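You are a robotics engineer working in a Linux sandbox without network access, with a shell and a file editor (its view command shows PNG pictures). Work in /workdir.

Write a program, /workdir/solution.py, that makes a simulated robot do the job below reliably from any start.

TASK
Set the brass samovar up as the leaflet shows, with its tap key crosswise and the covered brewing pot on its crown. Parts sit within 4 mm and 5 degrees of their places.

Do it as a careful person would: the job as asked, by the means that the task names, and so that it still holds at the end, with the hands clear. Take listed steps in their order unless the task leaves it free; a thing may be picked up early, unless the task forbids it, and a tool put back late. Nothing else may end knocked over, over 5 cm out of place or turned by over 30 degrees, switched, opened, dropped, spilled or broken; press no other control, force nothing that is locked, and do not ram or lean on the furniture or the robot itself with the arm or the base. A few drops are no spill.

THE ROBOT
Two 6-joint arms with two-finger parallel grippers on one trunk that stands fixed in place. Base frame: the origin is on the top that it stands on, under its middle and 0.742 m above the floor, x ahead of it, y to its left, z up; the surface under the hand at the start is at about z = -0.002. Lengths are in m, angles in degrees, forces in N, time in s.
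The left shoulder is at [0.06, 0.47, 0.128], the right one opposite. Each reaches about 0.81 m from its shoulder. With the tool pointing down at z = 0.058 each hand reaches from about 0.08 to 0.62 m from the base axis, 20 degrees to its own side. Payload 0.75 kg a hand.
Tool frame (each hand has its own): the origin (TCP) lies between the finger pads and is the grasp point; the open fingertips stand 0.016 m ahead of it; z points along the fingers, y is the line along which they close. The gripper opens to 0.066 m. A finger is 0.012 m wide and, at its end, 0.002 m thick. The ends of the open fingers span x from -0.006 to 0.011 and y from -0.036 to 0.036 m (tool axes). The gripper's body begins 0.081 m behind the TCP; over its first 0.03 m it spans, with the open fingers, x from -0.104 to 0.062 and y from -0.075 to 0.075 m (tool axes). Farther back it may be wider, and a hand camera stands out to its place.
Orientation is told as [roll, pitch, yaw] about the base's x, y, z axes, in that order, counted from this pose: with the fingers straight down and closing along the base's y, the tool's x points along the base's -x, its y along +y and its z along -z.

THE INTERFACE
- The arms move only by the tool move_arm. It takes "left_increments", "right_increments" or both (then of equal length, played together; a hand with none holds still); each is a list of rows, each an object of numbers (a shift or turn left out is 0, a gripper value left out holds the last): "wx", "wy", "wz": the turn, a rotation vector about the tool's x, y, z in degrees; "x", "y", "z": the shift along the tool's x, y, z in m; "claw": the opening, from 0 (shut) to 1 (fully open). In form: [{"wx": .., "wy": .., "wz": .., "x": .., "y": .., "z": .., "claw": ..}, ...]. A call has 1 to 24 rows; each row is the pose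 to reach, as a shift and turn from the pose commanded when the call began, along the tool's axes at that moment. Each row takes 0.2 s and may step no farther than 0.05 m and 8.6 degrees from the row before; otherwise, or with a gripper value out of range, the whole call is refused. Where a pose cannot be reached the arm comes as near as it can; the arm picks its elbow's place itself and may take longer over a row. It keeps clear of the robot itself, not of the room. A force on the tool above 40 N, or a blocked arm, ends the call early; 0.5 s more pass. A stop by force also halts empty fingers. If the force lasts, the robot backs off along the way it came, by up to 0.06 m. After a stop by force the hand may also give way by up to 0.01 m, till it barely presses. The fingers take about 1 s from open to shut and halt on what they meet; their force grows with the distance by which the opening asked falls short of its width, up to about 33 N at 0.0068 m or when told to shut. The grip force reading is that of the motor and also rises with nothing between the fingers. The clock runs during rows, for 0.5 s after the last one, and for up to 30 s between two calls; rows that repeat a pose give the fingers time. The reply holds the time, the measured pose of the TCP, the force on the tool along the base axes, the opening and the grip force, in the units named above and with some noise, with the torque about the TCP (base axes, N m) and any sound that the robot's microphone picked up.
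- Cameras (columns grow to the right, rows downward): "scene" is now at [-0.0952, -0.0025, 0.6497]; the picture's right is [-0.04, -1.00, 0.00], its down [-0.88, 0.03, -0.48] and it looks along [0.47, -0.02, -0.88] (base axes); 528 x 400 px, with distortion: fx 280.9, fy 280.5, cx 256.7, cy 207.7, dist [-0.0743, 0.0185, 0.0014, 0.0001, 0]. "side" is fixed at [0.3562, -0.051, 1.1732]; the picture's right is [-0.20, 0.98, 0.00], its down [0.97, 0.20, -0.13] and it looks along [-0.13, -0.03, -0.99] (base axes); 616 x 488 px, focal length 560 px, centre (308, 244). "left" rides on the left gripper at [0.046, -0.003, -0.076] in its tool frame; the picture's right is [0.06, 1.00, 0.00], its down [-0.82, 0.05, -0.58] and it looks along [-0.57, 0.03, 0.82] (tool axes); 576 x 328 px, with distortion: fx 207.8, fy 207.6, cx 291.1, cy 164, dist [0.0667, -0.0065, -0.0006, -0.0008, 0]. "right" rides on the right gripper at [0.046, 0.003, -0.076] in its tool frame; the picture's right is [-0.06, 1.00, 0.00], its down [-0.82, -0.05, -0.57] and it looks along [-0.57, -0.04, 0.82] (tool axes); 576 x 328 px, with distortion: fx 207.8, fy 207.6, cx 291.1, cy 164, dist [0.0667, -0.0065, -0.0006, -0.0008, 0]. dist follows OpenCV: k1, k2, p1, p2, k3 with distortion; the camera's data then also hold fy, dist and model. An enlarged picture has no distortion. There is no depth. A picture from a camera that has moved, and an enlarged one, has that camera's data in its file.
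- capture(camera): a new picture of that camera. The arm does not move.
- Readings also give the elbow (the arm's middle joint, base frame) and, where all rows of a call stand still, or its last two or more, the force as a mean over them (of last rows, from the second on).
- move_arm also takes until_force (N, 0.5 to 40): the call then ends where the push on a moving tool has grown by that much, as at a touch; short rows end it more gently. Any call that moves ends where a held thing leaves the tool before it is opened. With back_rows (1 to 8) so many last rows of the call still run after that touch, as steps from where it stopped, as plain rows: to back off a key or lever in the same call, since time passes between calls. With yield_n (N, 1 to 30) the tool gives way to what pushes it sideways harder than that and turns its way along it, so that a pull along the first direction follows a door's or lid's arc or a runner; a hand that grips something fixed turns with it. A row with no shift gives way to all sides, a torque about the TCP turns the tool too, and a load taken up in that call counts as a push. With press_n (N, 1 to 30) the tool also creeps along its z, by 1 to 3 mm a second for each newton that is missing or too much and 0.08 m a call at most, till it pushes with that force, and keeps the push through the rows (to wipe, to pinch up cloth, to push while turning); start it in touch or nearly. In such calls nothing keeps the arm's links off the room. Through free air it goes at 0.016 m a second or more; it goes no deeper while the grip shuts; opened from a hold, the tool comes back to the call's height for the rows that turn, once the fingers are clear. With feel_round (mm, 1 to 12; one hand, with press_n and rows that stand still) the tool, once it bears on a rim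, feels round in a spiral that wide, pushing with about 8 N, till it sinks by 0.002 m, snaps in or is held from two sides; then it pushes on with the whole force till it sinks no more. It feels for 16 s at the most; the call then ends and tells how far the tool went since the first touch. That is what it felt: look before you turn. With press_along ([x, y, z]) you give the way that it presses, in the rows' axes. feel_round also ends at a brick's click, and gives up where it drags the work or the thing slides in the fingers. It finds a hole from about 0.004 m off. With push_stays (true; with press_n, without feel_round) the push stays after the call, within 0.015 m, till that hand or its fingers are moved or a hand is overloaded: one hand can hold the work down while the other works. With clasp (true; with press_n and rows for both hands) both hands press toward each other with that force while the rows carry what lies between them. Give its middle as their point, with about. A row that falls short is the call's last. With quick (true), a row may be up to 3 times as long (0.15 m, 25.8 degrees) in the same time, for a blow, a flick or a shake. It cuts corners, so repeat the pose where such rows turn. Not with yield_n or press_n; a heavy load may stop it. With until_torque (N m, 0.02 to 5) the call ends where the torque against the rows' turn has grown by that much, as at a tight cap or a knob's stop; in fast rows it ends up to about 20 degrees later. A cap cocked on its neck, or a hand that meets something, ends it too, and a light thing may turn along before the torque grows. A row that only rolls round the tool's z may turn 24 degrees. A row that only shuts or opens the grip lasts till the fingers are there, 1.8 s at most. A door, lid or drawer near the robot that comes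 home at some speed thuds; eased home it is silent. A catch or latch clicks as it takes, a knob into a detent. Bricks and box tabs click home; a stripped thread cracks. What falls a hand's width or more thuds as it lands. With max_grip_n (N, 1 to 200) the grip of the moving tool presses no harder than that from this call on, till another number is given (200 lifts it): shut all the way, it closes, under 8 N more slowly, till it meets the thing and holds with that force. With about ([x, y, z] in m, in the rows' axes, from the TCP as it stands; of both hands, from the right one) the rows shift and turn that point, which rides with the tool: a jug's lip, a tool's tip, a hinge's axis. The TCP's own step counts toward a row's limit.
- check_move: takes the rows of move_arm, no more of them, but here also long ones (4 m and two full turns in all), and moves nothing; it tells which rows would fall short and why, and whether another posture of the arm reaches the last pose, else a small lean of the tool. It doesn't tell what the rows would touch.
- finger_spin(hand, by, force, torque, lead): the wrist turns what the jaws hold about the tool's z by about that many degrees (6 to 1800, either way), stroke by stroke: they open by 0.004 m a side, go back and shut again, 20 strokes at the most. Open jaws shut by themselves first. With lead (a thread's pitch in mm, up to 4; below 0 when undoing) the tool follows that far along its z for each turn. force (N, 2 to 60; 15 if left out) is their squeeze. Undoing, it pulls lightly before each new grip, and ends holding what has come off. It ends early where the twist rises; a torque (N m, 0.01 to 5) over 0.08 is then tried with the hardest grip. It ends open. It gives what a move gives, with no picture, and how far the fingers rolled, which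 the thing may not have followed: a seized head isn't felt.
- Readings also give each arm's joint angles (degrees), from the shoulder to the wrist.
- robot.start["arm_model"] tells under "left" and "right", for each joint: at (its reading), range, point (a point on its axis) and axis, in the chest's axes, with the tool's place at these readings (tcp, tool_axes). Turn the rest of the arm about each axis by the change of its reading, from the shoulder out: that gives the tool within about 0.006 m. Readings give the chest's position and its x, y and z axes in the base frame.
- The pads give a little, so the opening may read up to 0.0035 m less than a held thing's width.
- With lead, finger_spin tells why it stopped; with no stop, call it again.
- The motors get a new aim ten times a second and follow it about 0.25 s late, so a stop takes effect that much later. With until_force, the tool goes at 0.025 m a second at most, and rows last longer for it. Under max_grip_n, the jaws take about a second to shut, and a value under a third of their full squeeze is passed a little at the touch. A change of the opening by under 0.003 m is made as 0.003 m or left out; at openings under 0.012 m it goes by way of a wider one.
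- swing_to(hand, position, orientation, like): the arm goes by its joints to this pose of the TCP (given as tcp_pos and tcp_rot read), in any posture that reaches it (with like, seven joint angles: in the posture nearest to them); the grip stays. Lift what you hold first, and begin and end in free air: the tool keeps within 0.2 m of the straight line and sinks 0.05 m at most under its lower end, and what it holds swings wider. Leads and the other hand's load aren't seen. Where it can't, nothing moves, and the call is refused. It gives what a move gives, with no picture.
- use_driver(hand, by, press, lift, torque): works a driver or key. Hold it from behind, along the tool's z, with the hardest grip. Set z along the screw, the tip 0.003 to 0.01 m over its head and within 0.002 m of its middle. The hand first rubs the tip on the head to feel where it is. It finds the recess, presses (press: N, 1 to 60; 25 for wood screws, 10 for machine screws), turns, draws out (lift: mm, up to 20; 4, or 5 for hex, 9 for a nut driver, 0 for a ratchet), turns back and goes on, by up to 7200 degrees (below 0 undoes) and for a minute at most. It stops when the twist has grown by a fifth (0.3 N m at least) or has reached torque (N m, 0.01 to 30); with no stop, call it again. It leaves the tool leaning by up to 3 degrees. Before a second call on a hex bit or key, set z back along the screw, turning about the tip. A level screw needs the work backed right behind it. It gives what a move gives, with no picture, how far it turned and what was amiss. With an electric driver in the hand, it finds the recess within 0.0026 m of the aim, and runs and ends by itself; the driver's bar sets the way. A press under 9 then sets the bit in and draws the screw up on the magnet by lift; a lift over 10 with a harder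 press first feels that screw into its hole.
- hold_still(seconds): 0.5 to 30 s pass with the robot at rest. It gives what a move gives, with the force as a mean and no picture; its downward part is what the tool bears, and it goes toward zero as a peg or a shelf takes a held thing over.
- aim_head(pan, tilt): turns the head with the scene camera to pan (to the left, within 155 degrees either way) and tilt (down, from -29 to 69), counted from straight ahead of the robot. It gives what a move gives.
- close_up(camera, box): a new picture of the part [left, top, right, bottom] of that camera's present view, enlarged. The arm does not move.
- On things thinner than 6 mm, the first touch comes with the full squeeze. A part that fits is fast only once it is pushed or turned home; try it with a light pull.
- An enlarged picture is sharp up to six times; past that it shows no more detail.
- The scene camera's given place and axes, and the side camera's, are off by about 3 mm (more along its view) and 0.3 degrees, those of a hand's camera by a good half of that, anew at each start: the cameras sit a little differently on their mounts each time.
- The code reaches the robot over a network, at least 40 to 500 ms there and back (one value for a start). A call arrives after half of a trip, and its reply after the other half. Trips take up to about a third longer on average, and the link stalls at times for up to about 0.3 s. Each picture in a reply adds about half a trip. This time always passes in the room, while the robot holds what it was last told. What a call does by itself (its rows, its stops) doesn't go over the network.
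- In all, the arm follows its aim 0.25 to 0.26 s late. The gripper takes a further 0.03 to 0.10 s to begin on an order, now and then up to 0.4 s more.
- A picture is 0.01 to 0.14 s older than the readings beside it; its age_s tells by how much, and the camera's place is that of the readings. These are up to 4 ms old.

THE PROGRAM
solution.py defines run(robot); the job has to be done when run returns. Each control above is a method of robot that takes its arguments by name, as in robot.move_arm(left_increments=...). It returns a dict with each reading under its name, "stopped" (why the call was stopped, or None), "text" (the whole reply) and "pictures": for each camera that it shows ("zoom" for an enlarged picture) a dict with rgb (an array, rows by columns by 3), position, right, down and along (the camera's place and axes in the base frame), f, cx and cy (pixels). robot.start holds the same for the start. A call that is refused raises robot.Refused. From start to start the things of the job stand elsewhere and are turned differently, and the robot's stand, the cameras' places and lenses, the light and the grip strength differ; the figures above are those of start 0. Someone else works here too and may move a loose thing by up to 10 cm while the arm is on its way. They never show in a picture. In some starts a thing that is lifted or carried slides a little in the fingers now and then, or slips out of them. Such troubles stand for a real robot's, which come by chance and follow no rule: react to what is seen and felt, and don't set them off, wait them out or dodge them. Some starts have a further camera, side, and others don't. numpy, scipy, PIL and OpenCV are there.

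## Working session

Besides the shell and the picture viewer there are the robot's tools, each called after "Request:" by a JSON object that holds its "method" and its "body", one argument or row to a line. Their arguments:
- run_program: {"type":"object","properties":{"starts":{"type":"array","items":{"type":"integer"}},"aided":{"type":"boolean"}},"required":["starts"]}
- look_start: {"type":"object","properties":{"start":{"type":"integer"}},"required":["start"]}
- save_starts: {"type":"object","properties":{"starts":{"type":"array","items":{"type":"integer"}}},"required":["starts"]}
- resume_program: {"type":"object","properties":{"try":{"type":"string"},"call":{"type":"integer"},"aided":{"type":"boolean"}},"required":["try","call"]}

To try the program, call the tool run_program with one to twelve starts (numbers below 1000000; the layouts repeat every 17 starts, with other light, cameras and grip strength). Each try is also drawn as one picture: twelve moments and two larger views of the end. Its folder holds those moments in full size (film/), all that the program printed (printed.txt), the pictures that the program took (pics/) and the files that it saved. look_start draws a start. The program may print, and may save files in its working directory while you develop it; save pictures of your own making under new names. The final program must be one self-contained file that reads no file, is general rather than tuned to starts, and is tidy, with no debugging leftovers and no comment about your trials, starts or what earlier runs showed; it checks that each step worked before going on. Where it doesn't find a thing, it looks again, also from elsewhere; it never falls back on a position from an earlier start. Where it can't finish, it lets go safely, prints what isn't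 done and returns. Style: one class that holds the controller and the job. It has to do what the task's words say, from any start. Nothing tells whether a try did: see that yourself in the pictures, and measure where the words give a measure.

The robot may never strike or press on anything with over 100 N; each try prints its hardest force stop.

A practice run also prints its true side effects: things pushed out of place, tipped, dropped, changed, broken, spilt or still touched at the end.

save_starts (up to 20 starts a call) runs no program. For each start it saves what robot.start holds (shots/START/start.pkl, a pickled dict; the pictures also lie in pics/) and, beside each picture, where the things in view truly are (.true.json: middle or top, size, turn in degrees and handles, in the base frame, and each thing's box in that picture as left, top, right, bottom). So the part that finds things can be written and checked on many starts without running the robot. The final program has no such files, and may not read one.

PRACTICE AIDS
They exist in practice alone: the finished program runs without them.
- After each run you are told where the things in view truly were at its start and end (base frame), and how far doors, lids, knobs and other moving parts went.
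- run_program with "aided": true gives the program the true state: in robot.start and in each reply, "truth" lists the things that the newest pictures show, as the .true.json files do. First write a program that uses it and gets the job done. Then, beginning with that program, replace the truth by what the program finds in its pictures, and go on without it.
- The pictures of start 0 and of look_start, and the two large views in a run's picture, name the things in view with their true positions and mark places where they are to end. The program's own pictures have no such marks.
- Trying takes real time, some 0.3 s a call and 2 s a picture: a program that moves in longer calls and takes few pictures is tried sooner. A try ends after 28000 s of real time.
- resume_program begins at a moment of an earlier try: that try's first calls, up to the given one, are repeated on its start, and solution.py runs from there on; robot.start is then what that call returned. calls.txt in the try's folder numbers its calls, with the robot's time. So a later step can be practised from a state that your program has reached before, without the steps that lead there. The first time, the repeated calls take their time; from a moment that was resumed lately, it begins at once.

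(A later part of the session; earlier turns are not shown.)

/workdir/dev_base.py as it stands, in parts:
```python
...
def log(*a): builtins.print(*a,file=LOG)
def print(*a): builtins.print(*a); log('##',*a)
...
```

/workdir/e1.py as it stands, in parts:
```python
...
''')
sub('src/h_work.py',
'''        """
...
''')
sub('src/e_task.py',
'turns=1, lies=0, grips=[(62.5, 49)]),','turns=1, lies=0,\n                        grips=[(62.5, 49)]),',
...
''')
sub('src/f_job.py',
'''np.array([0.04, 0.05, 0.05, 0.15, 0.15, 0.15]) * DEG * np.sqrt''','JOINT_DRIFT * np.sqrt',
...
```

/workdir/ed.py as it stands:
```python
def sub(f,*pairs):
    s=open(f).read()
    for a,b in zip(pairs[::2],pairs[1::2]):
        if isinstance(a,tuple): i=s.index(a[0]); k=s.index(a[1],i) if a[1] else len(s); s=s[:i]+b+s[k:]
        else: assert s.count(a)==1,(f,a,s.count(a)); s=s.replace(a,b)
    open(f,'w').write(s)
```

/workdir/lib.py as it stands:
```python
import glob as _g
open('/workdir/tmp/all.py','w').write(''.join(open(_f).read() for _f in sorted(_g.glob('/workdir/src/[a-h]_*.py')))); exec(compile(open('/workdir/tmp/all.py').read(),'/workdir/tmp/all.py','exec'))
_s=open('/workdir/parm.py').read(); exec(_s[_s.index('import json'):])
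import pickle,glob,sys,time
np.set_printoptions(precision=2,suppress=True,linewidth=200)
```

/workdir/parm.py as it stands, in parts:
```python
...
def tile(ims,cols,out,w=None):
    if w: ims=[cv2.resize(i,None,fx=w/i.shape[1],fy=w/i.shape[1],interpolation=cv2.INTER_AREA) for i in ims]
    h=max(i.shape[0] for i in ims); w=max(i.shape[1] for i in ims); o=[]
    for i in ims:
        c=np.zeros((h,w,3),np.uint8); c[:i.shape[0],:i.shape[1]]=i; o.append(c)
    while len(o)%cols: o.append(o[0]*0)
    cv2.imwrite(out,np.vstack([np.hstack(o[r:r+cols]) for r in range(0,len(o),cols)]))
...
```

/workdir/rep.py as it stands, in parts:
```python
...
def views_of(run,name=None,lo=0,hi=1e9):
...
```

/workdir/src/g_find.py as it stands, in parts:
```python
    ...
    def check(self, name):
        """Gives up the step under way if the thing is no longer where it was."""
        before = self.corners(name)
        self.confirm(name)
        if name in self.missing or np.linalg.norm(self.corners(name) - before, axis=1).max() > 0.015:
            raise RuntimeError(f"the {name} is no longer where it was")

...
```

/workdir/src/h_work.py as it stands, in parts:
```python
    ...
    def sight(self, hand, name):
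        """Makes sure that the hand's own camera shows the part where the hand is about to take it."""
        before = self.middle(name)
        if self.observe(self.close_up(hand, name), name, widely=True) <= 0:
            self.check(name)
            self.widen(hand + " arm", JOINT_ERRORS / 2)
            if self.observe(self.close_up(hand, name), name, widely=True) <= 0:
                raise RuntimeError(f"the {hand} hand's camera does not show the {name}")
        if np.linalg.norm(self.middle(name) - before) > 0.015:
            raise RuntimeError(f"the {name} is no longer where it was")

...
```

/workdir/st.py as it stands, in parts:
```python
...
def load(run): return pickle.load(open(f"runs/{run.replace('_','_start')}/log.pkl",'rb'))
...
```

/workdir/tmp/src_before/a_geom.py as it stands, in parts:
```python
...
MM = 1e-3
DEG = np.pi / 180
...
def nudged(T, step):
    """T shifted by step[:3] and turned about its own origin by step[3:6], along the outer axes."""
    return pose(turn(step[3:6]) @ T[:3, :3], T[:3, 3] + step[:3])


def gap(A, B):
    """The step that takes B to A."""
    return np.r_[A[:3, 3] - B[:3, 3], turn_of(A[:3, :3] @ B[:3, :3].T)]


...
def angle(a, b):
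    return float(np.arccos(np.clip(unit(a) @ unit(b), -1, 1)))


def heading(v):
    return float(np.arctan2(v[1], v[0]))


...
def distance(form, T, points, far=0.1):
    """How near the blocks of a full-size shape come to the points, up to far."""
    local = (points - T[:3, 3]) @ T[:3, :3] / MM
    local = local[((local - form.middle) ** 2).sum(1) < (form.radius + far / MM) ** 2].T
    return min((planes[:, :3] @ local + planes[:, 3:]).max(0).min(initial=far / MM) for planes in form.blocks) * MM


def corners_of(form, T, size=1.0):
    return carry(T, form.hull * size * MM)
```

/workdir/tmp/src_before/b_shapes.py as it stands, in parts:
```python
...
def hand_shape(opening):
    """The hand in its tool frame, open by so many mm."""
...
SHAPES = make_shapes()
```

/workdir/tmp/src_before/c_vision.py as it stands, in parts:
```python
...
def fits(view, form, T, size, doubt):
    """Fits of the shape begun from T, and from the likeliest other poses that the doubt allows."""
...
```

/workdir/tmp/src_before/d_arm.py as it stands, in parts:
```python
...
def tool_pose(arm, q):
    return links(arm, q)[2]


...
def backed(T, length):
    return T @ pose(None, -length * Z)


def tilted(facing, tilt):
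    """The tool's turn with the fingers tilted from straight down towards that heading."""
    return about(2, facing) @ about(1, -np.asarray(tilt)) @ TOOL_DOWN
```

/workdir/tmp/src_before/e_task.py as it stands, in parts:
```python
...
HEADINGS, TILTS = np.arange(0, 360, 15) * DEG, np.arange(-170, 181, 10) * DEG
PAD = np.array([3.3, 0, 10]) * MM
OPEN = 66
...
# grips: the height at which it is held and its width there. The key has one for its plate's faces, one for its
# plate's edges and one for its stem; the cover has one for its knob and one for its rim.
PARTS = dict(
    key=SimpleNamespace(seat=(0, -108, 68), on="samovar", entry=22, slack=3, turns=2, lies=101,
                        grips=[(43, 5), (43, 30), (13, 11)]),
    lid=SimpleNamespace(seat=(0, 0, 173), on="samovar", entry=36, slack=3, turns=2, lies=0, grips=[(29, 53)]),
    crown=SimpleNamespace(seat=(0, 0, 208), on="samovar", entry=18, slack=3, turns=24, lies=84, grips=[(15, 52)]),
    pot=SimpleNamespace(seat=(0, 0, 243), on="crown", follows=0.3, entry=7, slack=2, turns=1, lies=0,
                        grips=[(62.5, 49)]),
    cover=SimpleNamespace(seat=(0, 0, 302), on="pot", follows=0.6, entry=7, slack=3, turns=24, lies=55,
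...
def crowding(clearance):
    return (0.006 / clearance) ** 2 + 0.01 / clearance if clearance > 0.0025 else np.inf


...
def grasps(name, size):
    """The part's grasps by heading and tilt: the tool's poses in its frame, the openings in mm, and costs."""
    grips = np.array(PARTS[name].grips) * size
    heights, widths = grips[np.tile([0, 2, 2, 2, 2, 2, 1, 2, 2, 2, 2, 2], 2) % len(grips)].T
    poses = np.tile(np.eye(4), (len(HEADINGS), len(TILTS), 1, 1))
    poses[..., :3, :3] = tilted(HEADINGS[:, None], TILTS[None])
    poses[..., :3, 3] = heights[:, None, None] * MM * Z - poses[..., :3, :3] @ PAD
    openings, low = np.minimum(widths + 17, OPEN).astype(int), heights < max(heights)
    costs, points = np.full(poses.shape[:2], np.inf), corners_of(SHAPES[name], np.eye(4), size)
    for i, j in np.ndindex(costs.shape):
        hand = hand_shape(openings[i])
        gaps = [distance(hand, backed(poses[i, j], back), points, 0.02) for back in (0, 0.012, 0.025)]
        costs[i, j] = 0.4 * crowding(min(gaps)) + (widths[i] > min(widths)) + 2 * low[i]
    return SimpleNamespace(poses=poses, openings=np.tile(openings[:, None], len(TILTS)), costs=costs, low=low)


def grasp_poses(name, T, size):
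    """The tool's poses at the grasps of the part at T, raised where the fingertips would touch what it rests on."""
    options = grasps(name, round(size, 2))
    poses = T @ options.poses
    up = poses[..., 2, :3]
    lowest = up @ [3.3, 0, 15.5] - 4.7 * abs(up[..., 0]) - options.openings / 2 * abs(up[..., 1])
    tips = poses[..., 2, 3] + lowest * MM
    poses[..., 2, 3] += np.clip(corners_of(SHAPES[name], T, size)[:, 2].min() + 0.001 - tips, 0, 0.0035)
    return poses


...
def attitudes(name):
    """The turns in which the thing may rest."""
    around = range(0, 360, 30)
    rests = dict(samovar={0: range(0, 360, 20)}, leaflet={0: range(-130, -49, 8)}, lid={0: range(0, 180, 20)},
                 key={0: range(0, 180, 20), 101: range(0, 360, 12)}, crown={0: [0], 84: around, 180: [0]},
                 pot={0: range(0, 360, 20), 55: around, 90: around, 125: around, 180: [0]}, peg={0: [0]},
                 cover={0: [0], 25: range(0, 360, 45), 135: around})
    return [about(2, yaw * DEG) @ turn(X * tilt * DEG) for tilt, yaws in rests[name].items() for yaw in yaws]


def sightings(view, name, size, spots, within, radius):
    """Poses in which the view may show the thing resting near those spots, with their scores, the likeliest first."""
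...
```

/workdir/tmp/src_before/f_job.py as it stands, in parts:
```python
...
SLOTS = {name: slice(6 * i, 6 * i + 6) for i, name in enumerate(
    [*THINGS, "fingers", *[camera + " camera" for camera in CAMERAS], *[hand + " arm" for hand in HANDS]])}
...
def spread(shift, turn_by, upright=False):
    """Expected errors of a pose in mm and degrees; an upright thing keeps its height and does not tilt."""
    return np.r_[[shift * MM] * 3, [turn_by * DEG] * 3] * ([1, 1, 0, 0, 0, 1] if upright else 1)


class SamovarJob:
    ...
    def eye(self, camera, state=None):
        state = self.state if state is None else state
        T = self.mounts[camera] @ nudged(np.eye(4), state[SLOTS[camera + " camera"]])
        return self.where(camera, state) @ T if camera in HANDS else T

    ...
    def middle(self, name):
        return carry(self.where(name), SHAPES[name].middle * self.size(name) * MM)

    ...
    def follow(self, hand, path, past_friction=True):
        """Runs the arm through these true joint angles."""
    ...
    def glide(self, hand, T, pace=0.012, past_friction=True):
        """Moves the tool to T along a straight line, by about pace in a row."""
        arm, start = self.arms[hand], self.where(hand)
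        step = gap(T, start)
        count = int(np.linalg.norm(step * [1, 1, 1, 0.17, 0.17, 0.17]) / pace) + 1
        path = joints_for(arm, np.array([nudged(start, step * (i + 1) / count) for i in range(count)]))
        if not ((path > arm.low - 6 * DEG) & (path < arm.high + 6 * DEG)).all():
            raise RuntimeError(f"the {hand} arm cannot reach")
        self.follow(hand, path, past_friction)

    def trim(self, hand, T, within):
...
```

```bash
cd /workdir && cat src/d_arm.py; cat src/c_vision.py
```

```text
# ---------------------------------------------------------------- arms

TOOL_DOWN = np.diag([-1.0, 1, -1])
FRICTION = np.array([0.29, 0.46, 0.48, 0.14, 0.11, 0.22]) * DEG
SOFTNESS = np.array([0, 1.35, 1.35, 7, 7, 0]) * DEG


def about(axis, angles):
    """Turns about the y (1) or z (2) axis for an array of angles."""
    i, j = (2, 0) if axis == 1 else (0, 1)
    R = np.zeros(np.shape(angles) + (3, 3))
    R[..., axis, axis] = 1
    R[..., i, i] = R[..., j, j] = np.cos(angles)
    R[..., j, i] = np.sin(angles)
    R[..., i, j] = -np.sin(angles)
    return R


def make_arm(hand, start):
    """The arm's measures. Its six joint angles q are counted so that both arms follow the same formulas."""
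    model, moving = start["arm_model"][hand], [0, 1, 3, 4, 5, 6]
    points = np.array(model["point"])
    sign = np.sign(model["axis"][0][2]) ** np.array([1, 0, 0, 1, 0, 1])
    limits = np.sort(np.array(model["range"])[moving] * sign[:, None], axis=1)
    upper = about(2, -model["at"][0] * sign[0] * DEG) @ (points[3] - points[1])
    return SimpleNamespace(
        low=np.maximum(limits[:, 0] + 8, [-150, -55, 28, -140, 14, -170]) * DEG,
        high=np.minimum(limits[:, 1] - 5, [150, 90, 150, 140, 130, 170]) * DEG, slack=np.zeros(6),
        shoulder=points[1] + np.round(start["chest position"], 3), upper=np.linalg.norm(upper),
        crook=np.arctan2(upper[0], upper[2]) - model["at"][1] * DEG, fore=np.linalg.norm(points[5] - points[3]),
        tool=np.linalg.norm(model["tcp"] - points[5]))


def links(arm, q):
    """The poses of the upper arm, the forearm and the tool for joint angles q (one row or many)."""
    q = np.asarray(q, float)
    upper, fore, tool = np.tile(np.eye(4), (3,) + q.shape[:-1] + (1, 1))
    upper[..., :3, :3], upper[..., :3, 3] = about(2, q[..., 0]) @ about(1, q[..., 1]), arm.shoulder
    fore[..., :3, :3] = upper[..., :3, :3] @ about(1, q[..., 2])
    fore[..., :3, 3] = arm.shoulder + arm.upper * upper[..., :3, :3] @ about(1, arm.crook)[:, 2]
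    tool[..., :3, :3] = fore[..., :3, :3] @ about(2, q[..., 3]) @ about(1, q[..., 4]) @ about(2, q[..., 5])
    tool[..., :3, 3] = fore[..., :3, 3] + arm.fore * fore[..., :3, 2] + arm.tool * tool[..., :3, 2]
    return upper, fore, tool


def tool_pose(arm, q):
    return links(arm, q)[2]


def joints_for(arm, T):
    """Joint angles for the tool poses T with the elbow up and the wrist bent down; NaN where out of reach."""
    v = T[..., :3, 3] - arm.tool * T[..., :3, 2] - arm.shoulder
    out, length = np.hypot(v[..., 0], v[..., 1]), np.linalg.norm(v, axis=-1)
    with np.errstate(invalid="ignore"):
        at_shoulder = np.arccos((arm.upper ** 2 + length ** 2 - arm.fore ** 2) / (2 * arm.upper * length))
        at_wrist = np.arccos((arm.fore ** 2 + length ** 2 - arm.upper ** 2) / (2 * arm.fore * length))
    waist, lean = np.arctan2(v[..., 1], v[..., 0]), np.arctan2(out, v[..., 2])
    shoulder, fore = lean - at_shoulder - arm.crook, lean + at_wrist
    W = np.swapaxes(about(2, waist) @ about(1, fore), -1, -2) @ T[..., :3, :3]
    return np.stack([waist, shoulder, fore - shoulder, np.arctan2(W[..., 1, 2], W[..., 0, 2]),
                     np.arccos(np.clip(W[..., 2, 2], -1, 1)), np.arctan2(W[..., 2, 1], -W[..., 2, 0])], axis=-1)


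def lag(arm, q, slack):
    """How far the command must lead the joints: they sag under the arm's weight and trail by their friction."""
    _, fore, tool = links(arm, q + 1e-3 * np.eye(7, 6))
    energy = 0.8 * fore[:, 2, 3] + 1.3 * tool[:, 2, 3] - 0.92 * arm.tool * tool[:, 2, 2]
    return SOFTNESS * (energy[:6] - energy[6]) / 1e-3 + FRICTION * slack


def strain(arm, q):
    """A cost that grows as the joints near their limits, and is infinite beyond them."""
    room = np.nan_to_num(np.minimum(q - arm.low, arm.high - q), nan=-1.0)
    cost = (np.maximum(1 - room / (np.array([20, 15, 20, 70, 20, 20]) * DEG), 0) ** 2).sum(-1)
    return np.where((room > 0).all(-1), 2 * cost, np.inf)


def between(arm, a, b, length, turn_by):
    """Joint angles from a on to b, in steps that move the tool by no more than that length and that turn."""
    poses = tool_pose(arm, np.linspace(a, b, 9))
    steps = np.array([gap(A, B) for A, B in zip(poses[1:], poses)])
    count = 8 * (np.linalg.norm(steps.reshape(-1, 2, 3), axis=2) / (length, turn_by)).max()
    return np.linspace(a, b, int(count) + 2)[1:]


def raised(T, height):
    return pose(None, height * Z) @ T


def backed(T, length):
    return T @ pose(None, -length * Z)


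def tilted(facing, tilt):
    """The tool's turn with the fingers tilted from straight down towards that heading."""
    return about(2, facing) @ about(1, -np.asarray(tilt)) @ TOOL_DOWN


# ---------------------------------------------------------------- pictures

def lens(picture):
    """The camera that took the picture, as an ideal pinhole; T is its pose."""
    u, _, vt = np.linalg.svd(np.c_[picture["right"], picture["down"], picture["along"]])
    dist = picture.get("dist")
    return SimpleNamespace(
        T=pose(u @ vt, picture["position"]), f=np.array([picture["f"], picture.get("fy") or picture["f"]]),
        c=np.array([picture["cx"], picture["cy"]]) - 0.5, size=np.array(picture["rgb"].shape[1::-1]),
        dist=np.zeros(5) if dist is None else np.asarray(dist, float), screens=[], cast=0.0, mask=None)


def make_view(picture):
    view = lens(picture)
    K = np.array([[view.f[0], 0, view.c[0]], [0, view.f[1], view.c[1]], [0, 0, 1]])
    maps = cv2.initUndistortRectifyMap(K, view.dist, None, K, tuple(view.size), cv2.CV_32FC1)
    view.rgb = cv2.remap(np.ascontiguousarray(picture["rgb"]), *maps, cv2.INTER_CUBIC, borderMode=cv2.BORDER_REPLICATE)
    view.log, view.maps = np.log(cv2.GaussianBlur(view.rgb.astype(np.float32), (0, 0), 0.8) + 20), {}
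    return view


def project(view, points):
    p = carry(inverse(view.T), points)
    return p[..., :2] / np.maximum(p[..., 2:], 1e-4) * view.f + view.c


def inside(view, pixels, margin=2):
    return ((pixels >= margin) & (pixels <= view.size - 1 - margin)).all(-1)


def box_around(view, points):
    """The box of the camera's raw picture that holds the points, no smaller than it can enlarge sharply."""
    p = (project(view, points) - view.c) / view.f
    square = np.minimum((p * p).sum(1, keepdims=True), 2.5)
    pixels = np.clip(p * (1 + view.dist[0] * square + view.dist[1] * square ** 2) * view.f + view.c, 0, view.size)
    half = view.size * np.clip((np.ptp(pixels, axis=0) / view.size).max() * 1.1, 1 / 6, 1) / 2
    middle = np.clip((pixels.min(0) + pixels.max(0)) / 2, half, view.size - half)
    return [int(round(v)) for v in (*(middle - half), *(middle + half))]


def unscreened(view, points, screens):
    """The indices of the points that are in the view and behind none of the screens, each a (shape, pose, size)."""
    keep = np.flatnonzero(inside(view, project(view, points)))
    for form, T, size in screens:
        local = carry(inverse(T), np.vstack([points[keep], view.T[:3, 3]])) / (size * MM)
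        keep = keep[~hidden(form, local[:-1], local[-1])]
    return keep


def showing(view, form, T, size, probes, most):
    """The indices of those probes on the shape that can be seen, taken from no more than most of them."""
    some = np.unique(np.linspace(0, len(probes) - 1, min(most, len(probes))).astype(int))
    screens = [(form, T, size)] + [screen for screen in view.screens if screen[0] is not form]
    return some[unscreened(view, carry(T, probes[some] * size * MM), screens)]


def shown_lines(view, form, T, size, most=1200):
    """The shape's lines that show in the view: their points in space, pixels and unit normals in the picture."""
    points, tangents, probes = outline(form, carry(inverse(T), view.T[:3, 3]) / (size * MM))
    keep = showing(view, form, T, size, probes, most)
    world, tangents = carry(T, points[keep] * size * MM), tangents[keep] @ T[:3, :3].T
    keep = abs((tangents * unit(world - view.T[:3, 3])).sum(1)) < 0.94
    world, tangents = world[keep], tangents[keep]
    pixels = project(view, world)
    along = unit(project(view, world + 1e-4 * tangents) - pixels)
    return world, pixels, np.c_[-along[:, 1], along[:, 0]]


def shown_skin(view, form, T, size, most=300):
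    """The pixels of the shape's surface in the view, and the colour that each should have."""
    skin = form.skin[form.skin[:, 6] != OTHER]
    facing = unit(carry(inverse(T), view.T[:3, 3]) / (size * MM) - skin[:, :3])
    skin = skin[(facing * skin[:, 3:6]).sum(1) > 0.3]
    skin = skin[showing(view, form, T, size, skin[:, :3] + 0.3 * skin[:, 3:6], most)]
    return project(view, carry(T, skin[:, :3] * size * MM)), skin[:, 6].astype(int)


def find_edges(view, pixels, normals, reach):
    """For each line point, the signed distance to the likeliest edge of its direction, and that edge's clearness."""
    n = int(np.ceil(reach)) + 2
    steps = np.arange(-n, n + 1, dtype=np.float32)
    along = np.c_[normals[:, 1], -normals[:, 0]]
    strips = []
    for side in (-2, -1, 0, 1, 2):
        at = np.float32((pixels + side * along)[:, None] + steps[:, None] * normals[:, None])
        strips.append(cv2.remap(view.log, at, None, cv2.INTER_LINEAR, borderMode=cv2.BORDER_REPLICATE))
    strip = sum(strips) / 5
    across = np.linalg.norm(strip[:, 2:] - strip[:, :-2], axis=2) / 2
    lengthwise = np.linalg.norm(strips[4] + strips[3] - strips[1] - strips[0], axis=2)[:, 1:-1] / 6
    before, here, after = across[:, :-2], across[:, 1:-1], across[:, 2:]
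    peak = (here >= before) & (here > after) & (lengthwise[:, 1:-1] < 0.45 * here)
    offset = steps[2:-2] + 0.5 * (before - after) / np.minimum(before + after - 2 * here, -1e-9) * peak
    clear = peak * here ** 2 / (here ** 2 + 0.03 ** 2)
    best = (clear * np.exp(-2 * (offset / reach) ** 2)).argmax(1)
    rows = np.arange(len(pixels))
    return offset[rows, best], clear[rows, best]


def fit(view, form, T, size, covariance):
    """Fits the shape's lines to the view's edges; covariance is that of the shift, turn and size to begin with.

    The result holds the pose and size, what the picture alone tells of them (information, and its pull away
    from them), and match: the share of the lines that lie on an edge.
    """
    found = SimpleNamespace(T=T, size=size, match=0.0, lines=0)
    stiffness, step = np.linalg.inv(covariance), np.zeros(7)
    for r in (10, 8, 8, 6, 6, 4, 4, 3, 3, 2, 2, 2, 2):
        found.T, found.size = nudged(found.T, step), found.size + step[6]
        world, pixels, normals = shown_lines(view, form, found.T, found.size)
        if len(world) < 20:
            return SimpleNamespace(T=T, size=size, match=0.0, lines=0, information=np.zeros((7, 7)), pull=np.zeros(7))
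        offset, clear = find_edges(view, pixels, normals, r)
        p, lever = carry(inverse(view.T), world), world - found.T[:3, 3]
        n = normals * view.f / p[:, 2:]
        slope = np.c_[n, -(n * p[:, :2]).sum(1) / p[:, 2]] @ view.T[:3, :3].T
        J = np.c_[slope, np.cross(lever, slope), (slope * lever).sum(1) / found.size]
        variance = 0.5 ** 2 + (0.2 * MM * view.f[0] / p[:, 2]) ** 2
        weight = clear / (1 + (offset / (0.4 * r)) ** 2) ** 2 / variance * min(0.25, 40 / len(world))
        found.information, found.pull = J.T @ (J * weight[:, None]), J.T @ (offset * weight)
        back = np.r_[gap(T, found.T), size - found.size]
        step = np.linalg.solve(found.information + stiffness, found.pull + stiffness @ back)
    found.match, found.lines = float((np.minimum(2 * clear, 1) * np.exp(-(offset / 1.6) ** 4)).mean()), len(world)
    return found


def support(view, form, T, size):
    """By how many the shape's lines that lie on an edge outnumber those that do not."""
    _, pixels, normals = shown_lines(view, form, T, size, most=3000)
    if not len(pixels):
        return 0.0
    offset, clear = find_edges(view, pixels, normals, 4)
    return float((np.minimum(3 * clear, 1) * np.exp(-(offset / 3) ** 2) - 0.35).sum())


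def warmth(log):
    return log[..., 0] - log[..., 2]


def surface(view, pixels):
    """Whether the patch that those pixels span is free of edges, and whether it has the colour of wood."""
    patch = cv2.fillConvexPoly(np.zeros(view.log.shape[:2], np.uint8), cv2.convexHull(np.int32(pixels)), 1) > 0
    smooth = cv2.GaussianBlur(view.log, (0, 0), 1.2)
    steepness = np.sqrt(sum(np.square(slope).sum(2) for slope in np.gradient(smooth, axis=(0, 1))))
    return (steepness[patch] > 0.025).sum() < 20, np.median(warmth(smooth[patch])) - view.cast > 0.25


def likeness_maps(view, level):
    """How well each pixel of the view, halved level / 2 times, suits an edge in eight directions and four colours."""
    if level not in view.maps:
        rgb = cv2.resize(view.rgb, None, fx=2 ** (-level / 2), fy=2 ** (-level / 2), interpolation=cv2.INTER_AREA)
        log = np.log(cv2.GaussianBlur(rgb.astype(np.float32), (0, 0), 0.6) + 20)
        gx, gy = (cv2.Sobel(log, cv2.CV_32F, *order, scale=0.125) for order in ((1, 0), (0, 1)))
        xx, yy, xy = (gx * gx).sum(2), (gy * gy).sum(2), (gx * gy).sum(2)
        energy, twice = np.hypot(xx - yy, 2 * xy), np.arctan2(2 * xy, xx - yy)
        clear = energy / (energy + 0.03 ** 2 + 0.3 * cv2.dilate(energy, np.ones((3, 3))))
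        maps = []
        for k in range(8):
            fits = cv2.GaussianBlur(clear * np.exp(4 * (np.cos(twice - k * np.pi / 4) - 1)), (0, 0), 0.7)
            fits = (fits + cv2.dilate(fits, np.ones((3, 3)))) / 2
            maps.append(fits - 0.5 * cv2.blur(fits, (15, 15)))
        warm, light = warmth(log) - view.cast, log.mean(2) - np.percentile(log.mean(2), 60)
        colours = [(warm - 0.25) / 0.4, np.minimum((0.4 - abs(warm)) / 0.2, (light + 0.5) / 0.6),
                   (-0.05 - warm) / 0.3, np.minimum(-light / 0.6, (0.6 - warm) / 0.3)]
        view.maps[level] = np.float32(maps + [np.clip(colour, 0, 1) for colour in colours])
        if view.mask is not None:
            view.maps[level] *= cv2.resize(view.mask, warm.shape[::-1])
    return view.maps[level]


def slide(maps, layers, pixels, reach):
    """The mean of maps[layer] over the pixels, for each shift of all of them by up to reach."""
    total = np.zeros((2 * reach + 1, 2 * reach + 1), np.float32)
    for layer, (x, y) in zip(layers.tolist(), (np.round(pixels).astype(int) - reach).tolist()):
        x0, y0 = max(x, 0), max(y, 0)
        part = maps[layer, y0:max(y + 2 * reach + 1, 0), x0:max(x + 2 * reach + 1, 0)]
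        total[y0 - y:y0 - y + part.shape[0], x0 - x:x0 - x + part.shape[1]] += part
    return total / max(len(pixels), 1)


def best_shift(view, form, T, size, within, radius=50):
    """Slides the shape's lines and colours over the view, reduced till the shape's radius is that many pixels.

    Gives the best score and the pose that goes with that shift.
    """
    depth = carry(inverse(view.T) @ T, form.middle * size * MM)[2]
    _, pixels, normals = shown_lines(view, form, T, size, most=300)
    if depth < 0.03 or len(pixels) < 15:
        return 0.0, T
    level = int(np.clip(round(2 * np.log2(form.radius * size * MM * view.f[0] / depth / radius)), 0, 8))
    maps, k = likeness_maps(view, level), 2 ** (-level / 2)
    reach = int(np.clip(within * k * view.f[0] / depth, 2, 120))
    layers = np.round(np.arctan2(normals[:, 1], normals[:, 0]) * 8 / np.pi).astype(int) % 8
    scores = slide(maps, layers, (pixels + 0.5) * k - 0.5, reach).clip(0)
    pixels, colours = shown_skin(view, form, T, size, most=150)
    tints = [slide(maps, 8 + colours[colours == c], (pixels[colours == c] + 0.5) * k - 0.5, reach)
             for c in range(OTHER) if (colours == c).sum() >= 3]
    scores *= np.prod(0.1 + 0.9 * np.array(tints), axis=0) ** (1 / len(tints)) if tints else 0.1
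    row, column = np.unravel_index(scores.argmax(), scores.shape)
    shift = view.T[:3, :2] @ ((np.array([column, row]) - reach) / (k * view.f)) * depth
    return float(scores.max()), nudged(T, np.r_[shift, 0, 0, 0])


def widest(covariance):
    return np.sqrt(np.linalg.eigvalsh(covariance).max())


def fits(view, form, T, size, doubt):
    """Fits of the shape begun from T, and from the likeliest other poses that the doubt allows."""
    turning = widest(doubt[3:6, 3:6])
    within = 3 * widest(doubt[:3, :3]) + turning * form.radius * MM + 0.004
    ray = unit(T[:3, 3] - view.T[:3, 3])
    count = int(min(6 * turning / DEG + 500 * np.sqrt(doubt[6, 6]), 48))
    loosest = doubt[:, 3:6] @ np.linalg.eigh(doubt[3:6, 3:6])[1][:, -1] / turning
    steps = np.random.default_rng(0).multivariate_normal(np.zeros(7), doubt, count)
    steps[:, :3] = np.outer(steps[:, :3] @ ray, ray)
    starts = []
    for step in (np.zeros(7), *steps, *np.outer(np.linspace(-2.5, 2.5, count // 2), loosest)):
        start = nudged(T, step)
        starts.append((*best_shift(view, form, start, size + step[6], within), size + step[6]))
    starts = sorted(starts, key=lambda start: -start[0])[:1 + count // 12]
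    found = [fit(view, form, start, scale, 2 * doubt) for _, start, scale in [(0, T, size), *starts]]
    for option in found:
        option.match *= min(option.lines / (0.6 * max(other.lines + 1 for other in found)), 1)
    return found


def masked(view, screens, height):
    """The view, blank wherever the screens hide the level at that height."""
    pixels = np.stack(np.meshgrid(*[np.linspace(3, n - 4, n // 5) for n in view.size]), -1)
    rays = np.c_[((pixels - view.c) / view.f).reshape(-1, 2), np.ones(pixels[..., 0].size)] @ view.T[:3, :3].T
    points = view.T[:3, 3] + rays * (view.T[2, 3] - height) / np.maximum(-rays[:, 2:], 0.05)
    mask = np.isin(np.arange(len(points)), unscreened(view, points, screens)).reshape(pixels.shape[:2])
    return SimpleNamespace(**dict(vars(view), screens=[], maps={}, mask=np.float32(mask)))
```

```bash
cd /workdir && awk '/PLAN key \[108/,/PLAN key \[150/' runs/025_start227/log.txt | cut -c1-140 | head -40; python - <<'EOF'
import pickle,numpy as np
from lib import *
np.set_printoptions(precision=0,suppress=True)
d=pickle.load(open('runs/025_start227/log.pkl','rb'))
arms=d['states'][0]['arms']
for m in d['moves']:
    if 106<m['call']<140: print(m['call'],m['hand'],m['n'],m['held'],m['clock'],tool_pose(arms[m['hand']],m['q'])[:3,3]*1000,m['q']/DEG,m['force'],bool(m['stopped']))
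EOF
awk '/entry pot/,/PLAN cover/' runs/026_start231/log.txt | cut -c1-130 | head -12
```

```text
PLAN key [108 t=300] cost=6.9 right heading=270 tilt=70 spot=None turn=180
     see samovar scene  [111 t=321] m=0.90 n=875 chi=0 d=[ 0.1 -0.  -0.2  0.   0.  -0.   0. ] 
     see key     scene  [112 t=321] m=0.80 n=264 chi=0 d=[ 0.  -0.  -0.1 -0.2 -0.2 -0.1 -0.6] 
     see key     right  [114 t=326] m=0.67 n=225 chi=3 d=[-3.5  3.2 -2.6 -0.3 -0.2  0.2  0.2] 
     see key     right  [117 t=331] m=0.71 n=200 chi=2 d=[-0.6  0.4 -0.6 -1.2  0.3  0.3 -0.6] 
     trim [118 t=334] [-2.7 -0.1 -4.2] [-0. -0. -0.] [-1.4, -8.1, 13.3]
     trim [119 t=336] [-2.6 -2.  -4. ] [-2.5 -2.5 -3.8] [0.9, -4.3, 17.8]
     trim [120 t=338] [-2.5 -2.5 -3.8] [-0. -0. -0.] [-0.8, -6.2, 18.5]
     trim [121 t=340] [ 1.1 -1.3 -2.2] [ 0.  0. -0.] [-3.3, -4.0, 17.5]
     trim [122 t=342] [ 2.7  0.  -0.7] [ 0. -0. -0.] [-6.1, -7.7, 19.8]
     trim [123 t=345] [ 3.6 -0.4 -0.2] [ 3.3 -0.7 -0.1] [-5.9, -7.3, 18.3]
     trim [124 t=347] [ 3.3 -0.7 -0.1] [ 0. -0. -0.] [-7.7, -8.6, 20.9]
     trim [125 t=349] [ 2.  -0.9 -0.6] [ 0. -0. -0.] [-5.2, -2.1, 23.7]
     trim [127 t=353] [0.4 7.  1.3] [-0.  0.  0.] [-4.7, -18.2, 26.6]
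## Setback: the right arm was stopped (stopped in row 5 (right hand): the force on the tool passed its limit at 40 N (the readings are from 
    MISS samovar scene  [131 t=358] m=0.05 n=875 chi=0 d=[ 0.4 -0.1  0.2 -0.1 -0.1 -0.2 -0.2] 
    MISS samovar side   [132 t=358] m=0.05 n=668 chi=0 d=[-0.1  0.2 -0.   0.  -0.   0.  -0. ] 
    MISS samovar left   [133 t=358] m=0.17 n=744 chi=32 d=[-13.2   2.8 -11.4   0.1   0.2   0.2  -0.1] 
     see samovar scene  [135 t=358] m=0.89 n=696 chi=0 d=[-0.1 -1.  -0.   0.   0.1  6.   0. ] 
     see samovar scene  [135 t=358] m=0.89 n=728 chi=1 d=[-0.3  0.2 -1.8 -0.   0.1  5.9  0.2] 
     see samovar scene  [135 t=358] m=0.66 n=790 chi=0 d=[ 2.2 -1.2 -1.4  0.   0.  -3.8  0.1] 
     see samovar scene  [135 t=358] m=0.70 n=731 chi=1 d=[-1.   1.2  3.3  0.   0.2 -4.9 -0.4] 
   examined samovar scene [135 t=358] [349.5 -78.2  -4. ] 0.89 0.89 0.66 0.70
     see samovar scene  [135 t=358] m=0.89 n=696 chi=0 d=[-0.1 -1.  -0.   0.   0.1  6.   0. ] 
     see samovar scene  [137 t=358] m=0.89 n=696 chi=0 d=[-0.1 -1.  -0.   0.   0.1  6.   0. ] 
     see samovar side   [137 t=358] m=0.79 n=662 chi=0 d=[ 0.2  0.2 -0.   0.  -0.   0.  -0. ] 
     see samovar scene  [137 t=358] m=0.89 n=728 chi=1 d=[-0.3  0.2 -1.8 -0.   0.1  5.9  0.2] 
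     see samovar side   [137 t=358] m=0.87 n=606 chi=0 d=[ 0.2  0.1 -0.  -0.  -0.   0.1 -0. ] 
     see samovar scene  [137 t=358] m=0.89 n=728 chi=1 d=[-0.3  0.2 -1.8 -0.   0.1  5.9  0.2] 
     see samovar side   [137 t=358] m=0.87 n=606 chi=0 d=[ 0.2  0.1 -0.  -0.  -0.   0.1 -0. ] 
     scanned [137 t=358] samovar 0.0 0.0
FOUND samovar [137 t=358] at [311.5 -86.2 107.6] yaw=-74 tilt=0 size=0.989 
     see leaflet scene  [141 t=395] m=0.97 n=322 chi=0 d=[-0.6  0.3  1.3 -0.2 -0.2 -0.1 -0.2] 
     see lid     scene  [142 t=395] m=0.94 n=443 chi=0 d=[-0.4 -0.2  0.6 -0.1 -0.1 -0.3 -0.1] 
     see pot     scene  [143 t=395] m=0.92 n=495 chi=0 d=[-0.3  0.3  0.6  0.  -0.1 -0.1  0.1] 
     see crown   scene  [144 t=395] m=0.92 n=368 chi=1 d=[ 0.3 -0.1 -0.2 -0.1 -0.8 -1.5 -0. ] 
     see cover   scene  [145 t=395] m=0.88 n=227 chi=0 d=[-0.  -0.   0.   0.1  0.  -0.1  0. ] 
     see key     scene  [146 t=395] m=0.81 n=265 chi=0 d=[ 0.1 -0.  -0.1 -0.1 -0.2 -0.1 -0.6] 
     see peg     scene  [147 t=395] m=0.97 n=146 chi=0 d=[-0.3 -0.5 -0.3  0.6 -0.6  0.   1.9] 
     see samovar scene  [148 t=395] m=0.88 n=876 chi=0 d=[-0.1 -0.  -0.   0.   0.1 -0.1 -0. ] 
109 right 19 None 318.9 [ 185. -228.  341.] [ 39. -19.  94.  33. 102.  70.] [-1.7, -3.1, -2.1] False
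110 right 5 None 320.9 [ 129. -185.  337.] [ 54. -15.  92.  35. 101. 110.] [-1.1, -3.2, -3.4] False
113 right 11 None 326.1 [ 153. -117.   78.] [ 58.   6. 120.  41.  57.  86.] [-0.5, 0.5, 3.5] False
115 right 1 None 329.1 [ 153. -117.   76.] [ 58.   6. 120.  41.  57.  85.] [-0.6, 0.1, 2.1] False
116 right 4 None 330.9 [ 135. -101.   44.] [ 62.  11. 121.  44.  50.  83.] [-0.5, -3.4, 6.6] False
118 right 5 None 334.5 [135. -99.  43.] [ 62.  11. 121.  45.  50.  83.] [-1.4, -8.1, 13.3] False
119 right 5 None 336.5 [135. -99.  43.] [ 62.  11. 121.  45.  49.  82.] [0.9, -4.3, 17.8] False
120 right 5 None 338.5 [ 131. -100.   41.] [ 63.  11. 121.  45.  49.  82.] [-0.8, -6.2, 18.5] False
121 right 5 None 340.5 [ 130. -101.   40.] [ 63.  11. 121.  44.  50.  82.] [-3.3, -4.0, 17.5] False
122 right 5 None 342.5 [ 129. -101.   39.] [ 63.  12. 121.  45.  50.  82.] [-6.1, -7.7, 19.8] False
123 right 5 None 344.6 [ 129. -101.   39.] [ 63.  12. 121.  45.  50.  82.] [-5.9, -7.3, 18.3] False
124 right 5 None 346.6 [ 130. -100.   40.] [ 63.  12. 121.  45.  50.  82.] [-7.7, -8.6, 20.9] False
125 right 5 None 348.6 [ 131. -100.   40.] [ 63.  12. 121.  45.  50.  82.] [-5.2, -2.1, 23.7] False
126 right 5 None 350.6 [ 119. -100.   17.] [ 65.  15. 122.  47.  47.  82.] [-3.5, -7.7, 28.1] False
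127 right 5 None 352.6 [120. -98.  17.] [ 65.  15. 121.  46.  47.  83.] [-4.7, -18.2, 26.6] False
128 right 5 None 354.5 [120. -94.  18.] [ 65.  15. 121.  46.  47.  83.] [1.4, 4.1, 2.1] True
129 right 1 None 355.8 [122. -93.  20.] [ 65.  15. 121.  46.  47.  83.] [0.5, 1.8, 5.1] False
130 right 8 None 358.4 [ 149. -118.   70.] [ 58.   7. 120.  40.  57.  86.] [-0.4, -0.2, -2.1] False
138 right 19 None 389.6 [ 228. -286.  310.] [ 23. -25. 104.  32.  98.  21.] [-1.6, 1.8, -2.2] False
139 right 13 None 393.3 [ 250. -423.  357.] [-15. -32.  99.  29. 109. -78.] [0.4, 0.9, -1.1] False
  entry pot [253 t=420] [-0.2  0.4  6.  -0.2  0.5  0.1] size=1.007
     lower [254 t=421] asked,went,depth=[9.  5.9 6. ]
  down pot [254 t=421] [-1.1  1.2  0.   0.   0.5  0.2] size=1.007
     see samovar scene  [255 t=421] m=0.86 n=437 chi=0 d=[-0.1  0.   0.   0.  -0.   0.   0. ] 
     see pot     right  [256 t=421] m=0.89 n=316 chi=0 d=[-0.  -0.1  0.2 -0.1 -0.1  0.   0. ] 
     see samovar scene  [257 t=421] m=0.90 n=364 chi=0 d=[-0.1 -0.1 -0.1 -0.   0.   0.   0. ] 
     see pot     scene  [257 t=421] m=0.76 n=397 chi=0 d=[ 0.3  0.1  0.3  0.1 -0.2 -0.1  0. ] 
  seen pot [257 t=421] [-0.8  1.2  0.4  0.   0.3  0.1] size=1.007
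## Setback: the right arm cannot reach.
     see samovar scene  [259 t=426] m=0.85 n=437 chi=0 d=[ 0.  0.  0.  0. -0.  0.  0.] 
     see samovar side   [260 t=426] m=0.88 n=228 chi=0 d=[-0.   0.2  0.   0.1  0.1  0.   0. ] 
     see leaflet side   [263 t=433] m=0.97 n=434 chi=0 d=[-0.2  0.3  0.2  0.   0.1  0.1  0.2] 
```

```bash
cd /workdir && cat lib.py | head -30; python - <<'EOF'
import pickle,numpy as np,glob,re
from lib import *
np.set_printoptions(precision=1,suppress=True,linewidth=200)
d=pickle.load(open('runs/025_start227/log.pkl','rb'))
st=[s for s in d['states'] if s['call']==150][0]
S=nudged(st['anchors']['samovar'],st['state'][SLOTS['samovar']])
pts=corners_of(SHAPES['samovar'],S,0.989)
arm=st['arms']['right']
for m in d['moves']:
    if 112<m['call']<131:
        q=m['q']+st['state'][SLOTS['right arm']]; T=tool_pose(arm,q)
        print(m['call'],round(distance(hand_shape(47),T,pts)*1000,1),end=' | ')
print()
for f in sorted(glob.glob('runs/02[0-26]_start*/log.pkl')+glob.glob('runs/025_start*/log.pkl')):
    d=pickle.load(open(f,'rb'))
    F=np.array([np.linalg.norm(m['force']) for m in d['moves']])
    print(f[5:17],np.percentile(F,[50,90]),[(m['call'],m['held'],int(x)) for m,x in zip(d['moves'],F) if x>12][:8])
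EOF
```

```text
import glob as _g
open('/workdir/tmp/all.py','w').write(''.join(open(_f).read() for _f in sorted(_g.glob('/workdir/src/[a-h]_*.py')))); exec(compile(open('/workdir/tmp/all.py').read(),'/workdir/tmp/all.py','exec'))
_s=open('/workdir/parm.py').read(); exec(_s[_s.index('import json'):])
import pickle,glob,sys,time
np.set_printoptions(precision=2,suppress=True,linewidth=200)
113 9.1 | 115 8.9 | 116 -3.8 | 118 -4.0 | 119 -3.8 | 120 -5.7 | 121 -6.7 | 122 -7.4 | 123 -7.4 | 124 -6.7 | 125 -6.5 | 126 -9.3 | 127 -9.1 | 128 -9.2 | 129 -9.5 | 130 9.6 | 
020_start34/ [3.5 7.1] []
020_start35/ [3.8 7.6] []
020_start36/ [3.4 8.6] []
020_start37/ [4.2 7.8] [(292, 'cover', 15)]
020_start38/ [3.6 7.7] []
020_start39/ [3.6 7.5] [(239, 'pot', 12)]
021_start210 [3.8 8.3] [(160, None, 12)]
021_start211 [3.1 7.5] []
021_start212 [3.4 8.1] [(77, 'key', 12)]
021_start213 [3.9 7.8] []
021_start214 [3.4 8.5] []
021_start215 [3.7 8.4] []
022_start216 [3.7 7.4] [(175, 'lid', 13), (176, 'lid', 16)]
022_start217 [3.8 8.1] []
022_start218 [3.6 8.8] []
022_start219 [3.7 7.7] []
022_start220 [3.9 8.3] []
022_start221 [4.1 7.8] []
025_start222 [3.7 8.2] []
025_start223 [3.2 7.5] []
025_start224 [3.7 6.8] []
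025_start225 [3.3 7.7] []
025_start226 [3.4 7.4] []
025_start227 [3.9 9. ] [(118, None, 15), (119, None, 18), (120, None, 19), (121, None, 18), (122, None, 22), (123, None, 20), (124, None, 23), (125, None, 24)]
026_start228 [3.2 8.1] []
026_start229 [3.7 8.3] []
026_start230 [3.5 8.1] []
026_start231 [3.8 9.1] []
026_start232 [4.6 7.9] []
026_start233 [3.9 8.4] []
```

```bash
cd /workdir && rm -rf tmp/src_before && cp -r src tmp/src_before && cat > tmp/e.py <<'EOF'
import sys; sys.path.insert(0,'/workdir')
from ed import sub
sub('src/e_task.py',
'''# plate's edges and one for its stem; the cover has one for its knob and one for its rim.
''','''# plate's edges and one for its stem. The pot and the cover have a second one, for a hand that comes from below.
''',
'''slack=2, turns=1, lies=0,
                        grips=[(62.5, 49)]),''','''slack=2, turns=1, lies=96,
                        grips=[(62.5, 49), (0, 45.6)]),''',
('''    grips = np.array(PARTS[name].grips) * size
''','''def grasp_poses'''),
'''    grips, (facing, tilt) = np.array(PARTS[name].grips) * size, np.meshgrid(HEADINGS, TILTS, indexing="ij")
    by_heading = np.select([abs(np.cos(facing)) > 0.99, abs(np.sin(facing)) > 0.99], [0, 1], 2)
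    heights, widths = grips.T[:, by_heading if name == "key" else -1 * (abs(tilt) > 95 * DEG)]
    poses = np.tile(np.eye(4), (*tilt.shape, 1, 1))
    poses[..., :3, :3] = tilted(facing, tilt)
    poses[..., :3, 3] = heights[..., None] * MM * Z - poses[..., :3, :3] @ PAD
    openings, low = np.minimum(widths + 17, OPEN).astype(int), heights < heights.max()
    costs, points = (widths > grips[0, 1]) + 2.0 * low, corners_of(SHAPES[name], np.eye(4), size)
    for grasp in np.ndindex(costs.shape):
        hand = hand_shape(openings[grasp])
        gaps = [distance(hand, backed(poses[grasp], back), points, 0.02) for back in (0, 0.012, 0.025)]
        costs[grasp] += 0.4 * crowding(min(gaps))
    return SimpleNamespace(poses=poses, openings=openings, costs=costs, low=low)


''',
'''                 pot={0: range(0, 360, 20), 55: around, 90: around, 125: around, 180: [0]}, peg={0: [0]},
''','''                 pot={0: range(0, 360, 20), 55: around, 96: around, 123: around, 180: around}, peg={0: [0]},
''')
sub('src/f_job.py',
'''        if not ((path > arm.low - 6 * DEG) & (path < arm.high + 6 * DEG)).all():
            raise RuntimeError(f"the {hand} arm cannot reach")
        self.follow(hand, path, past_friction)
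''','''        reached = np.logical_and.accumulate(((path > arm.low - 6 * DEG) & (path < arm.high + 6 * DEG)).all(1))
        self.follow(hand, path[reached], past_friction)
        if not reached.all():
            raise RuntimeError(f"the {hand} arm cannot reach")
''')
sub('src/h_work.py',
'''        """Makes sure that the hand's own camera shows the part where the hand is about to take it."""
        before = self.middle(name)
''','''        """Makes sure that the samovar has stayed, and that the hand's own camera shows the part where it is due."""
        before = self.middle(name)
        self.check("samovar")
''')
EOF
python tmp/e.py; cat st.py; cat > t34.py <<'EOF'
from rep import *
for n in PARTS:
    g=grasps(n,1.0); print(n); print(g.costs[[0,2,6]][:,17:])
for v,f in views_of('026_232','pot',268,320):
    if v.call not in (268,271,278,287,297,314): continue
    v.screens=[s for s in v.screens if s[0] is not SHAPES['pot']]
    sp=np.array([.405,-.208,0]); ss=sightings(v,'pot',1.064,[sp],.026,50); poses=[]
    for sc,S in ss:
        if len(poses)<4 and all(np.linalg.norm(gap(S,o)[3:])>35*DEG for _,o in poses): poses.append((sc,S))
    D=np.diag(np.r_[spread(10,10),.005]**2)
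    print(v.call,v.camera,[(round(sc,2),round(angle(S[:3,2],Z)/DEG),round(heading(S[:3,0])/DEG),round(max(o.match for o in fits(v,SHAPES['pot'],S,1.064,D)),2)) for sc,S in poses])
EOF
OMP_NUM_THREADS=1 python t34.py
```

```text
from t13 import *
def load(run): return pickle.load(open(f"runs/{run.replace('_','_start')}/log.pkl",'rb'))
def at(d,call,st=0):
    s=[s for s in d['states'] if s['call']>=call][0]; j=SamovarJob(Fake(st))
    for k,v in s.items():
        if k not in('call','name','aside','widths'): setattr(j,k,deepcopy(v))
    for h in HANDS: j.reading[h+'_grip_width']=s['widths'][h]
    return j
key
[[0.77 0.77 0.89 0.85 0.95 0.91 0.77 0.77 0.77 0.77 0.81 1.09 1.51 1.81 2.48 3.86  inf  inf  inf]
 [4.43 4.41 4.39 4.4  4.44 4.5  4.49 4.48 4.4  4.21 4.26 4.32 4.37 4.44 4.5  4.55 4.53 4.54 4.54]
 [1.77 1.76 1.76 1.76 1.76 1.77 1.77 1.76 1.76 1.77 1.77 1.77 1.77 1.77 1.77 1.77 1.77 1.76 1.76]]
lid
[[1.35 1.87 2.57 2.89 2.7  1.91 1.6  1.53  inf  inf  inf  inf  inf  inf  inf  inf  inf  inf  inf]
 [1.58 2.08 1.63 2.45 2.56 1.78 1.47 2.15  inf  inf  inf  inf  inf  inf  inf  inf  inf  inf  inf]
 [2.12 2.08 2.   2.99 2.49 2.64 1.91 1.94  inf  inf  inf  inf  inf  inf  inf  inf  inf  inf  inf]]
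crown
[[2.04 2.07 2.15 2.01 1.68 1.65 1.55 1.38 1.36 1.16 1.21 1.25 1.3  1.42 1.49 1.27 1.21 1.23 1.28]
 [2.04 2.05 2.11 1.79 1.71 1.7  1.57 1.38 1.31 1.23 1.18 1.24 1.3  1.36 1.41 1.25 1.2  1.18 1.29]
 [2.08 2.16 1.95 2.04 1.7  1.65 1.55 1.38 1.36 1.16 1.12 1.18 1.21 1.26 1.34 1.47 1.32 1.2  1.2 ]]
pot
[[1.26 1.21 1.59 1.63 1.68 1.87 1.77 1.49 1.37 1.43 5.63 4.78 4.87 5.59 5.86 4.57 4.09 4.13 4.77]
 [1.34 1.27 1.51 1.5  1.63 2.32 1.84 1.42 3.68  inf 5.61 5.25  inf  inf 5.13 4.42 4.16 4.31 5.16]
 [1.41 1.48 1.75 1.8  1.73 1.62 1.74 1.63 1.62 1.78 5.61 4.99 4.56 4.53 4.85 5.84 4.93 4.22 4.64]]
cover
[[1.92 2.36 3.44  inf  inf  inf 3.14 2.16 2.08  inf 3.89 3.89 3.89 3.89 3.89 3.89 3.89 3.9  3.87]
 [1.83 2.4  3.32 3.12 3.42 3.8  3.05 2.32 2.11  inf 3.9  3.9  3.9  3.89 3.89 3.88 3.88 3.88 3.89]
 [1.79 2.6  3.07  inf  inf 3.05 2.93 2.4  2.02  inf 3.9  3.89 3.89 3.89 3.89 3.89 3.88 3.89 3.9 ]]
268 scene [(np.float64(0.17), 123, 120, 0.53), (np.float64(0.11), 180, -90, 0.62), (np.float64(0.11), 180, 60, 0.48), (np.float64(0.11), 180, 150, 0.43)]
271 side [(np.float64(0.14), 180, 180, 0.67), (np.float64(0.14), 180, -90, 0.67), (np.float64(0.13), 180, 0, 0.56), (np.float64(0.13), 0, 180, 0.45)]
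278 right [(np.float64(0.14), 55, -30, 0.44), (np.float64(0.13), 123, 180, 0.38), (np.float64(0.12), 123, 120, 0.55), (np.float64(0.06), 180, 150, 0.55)]
287 scene [(np.float64(0.17), 123, 120, 0.53), (np.float64(0.11), 180, 90, 0.49), (np.float64(0.11), 180, 150, 0.43), (np.float64(0.11), 180, -90, 0.5)]
297 side [(np.float64(0.15), 180, 180, 0.66), (np.float64(0.14), 180, -90, 0.68), (np.float64(0.14), 180, 0, 0.55), (np.float64(0.14), 0, -80, 0.39)]
314 right [(np.float64(0.13), 55, -30, 0.46), (np.float64(0.13), 123, 180, 0.37), (np.float64(0.11), 123, 120, 0.53), (np.float64(0.07), 180, 150, 0.57)]
```

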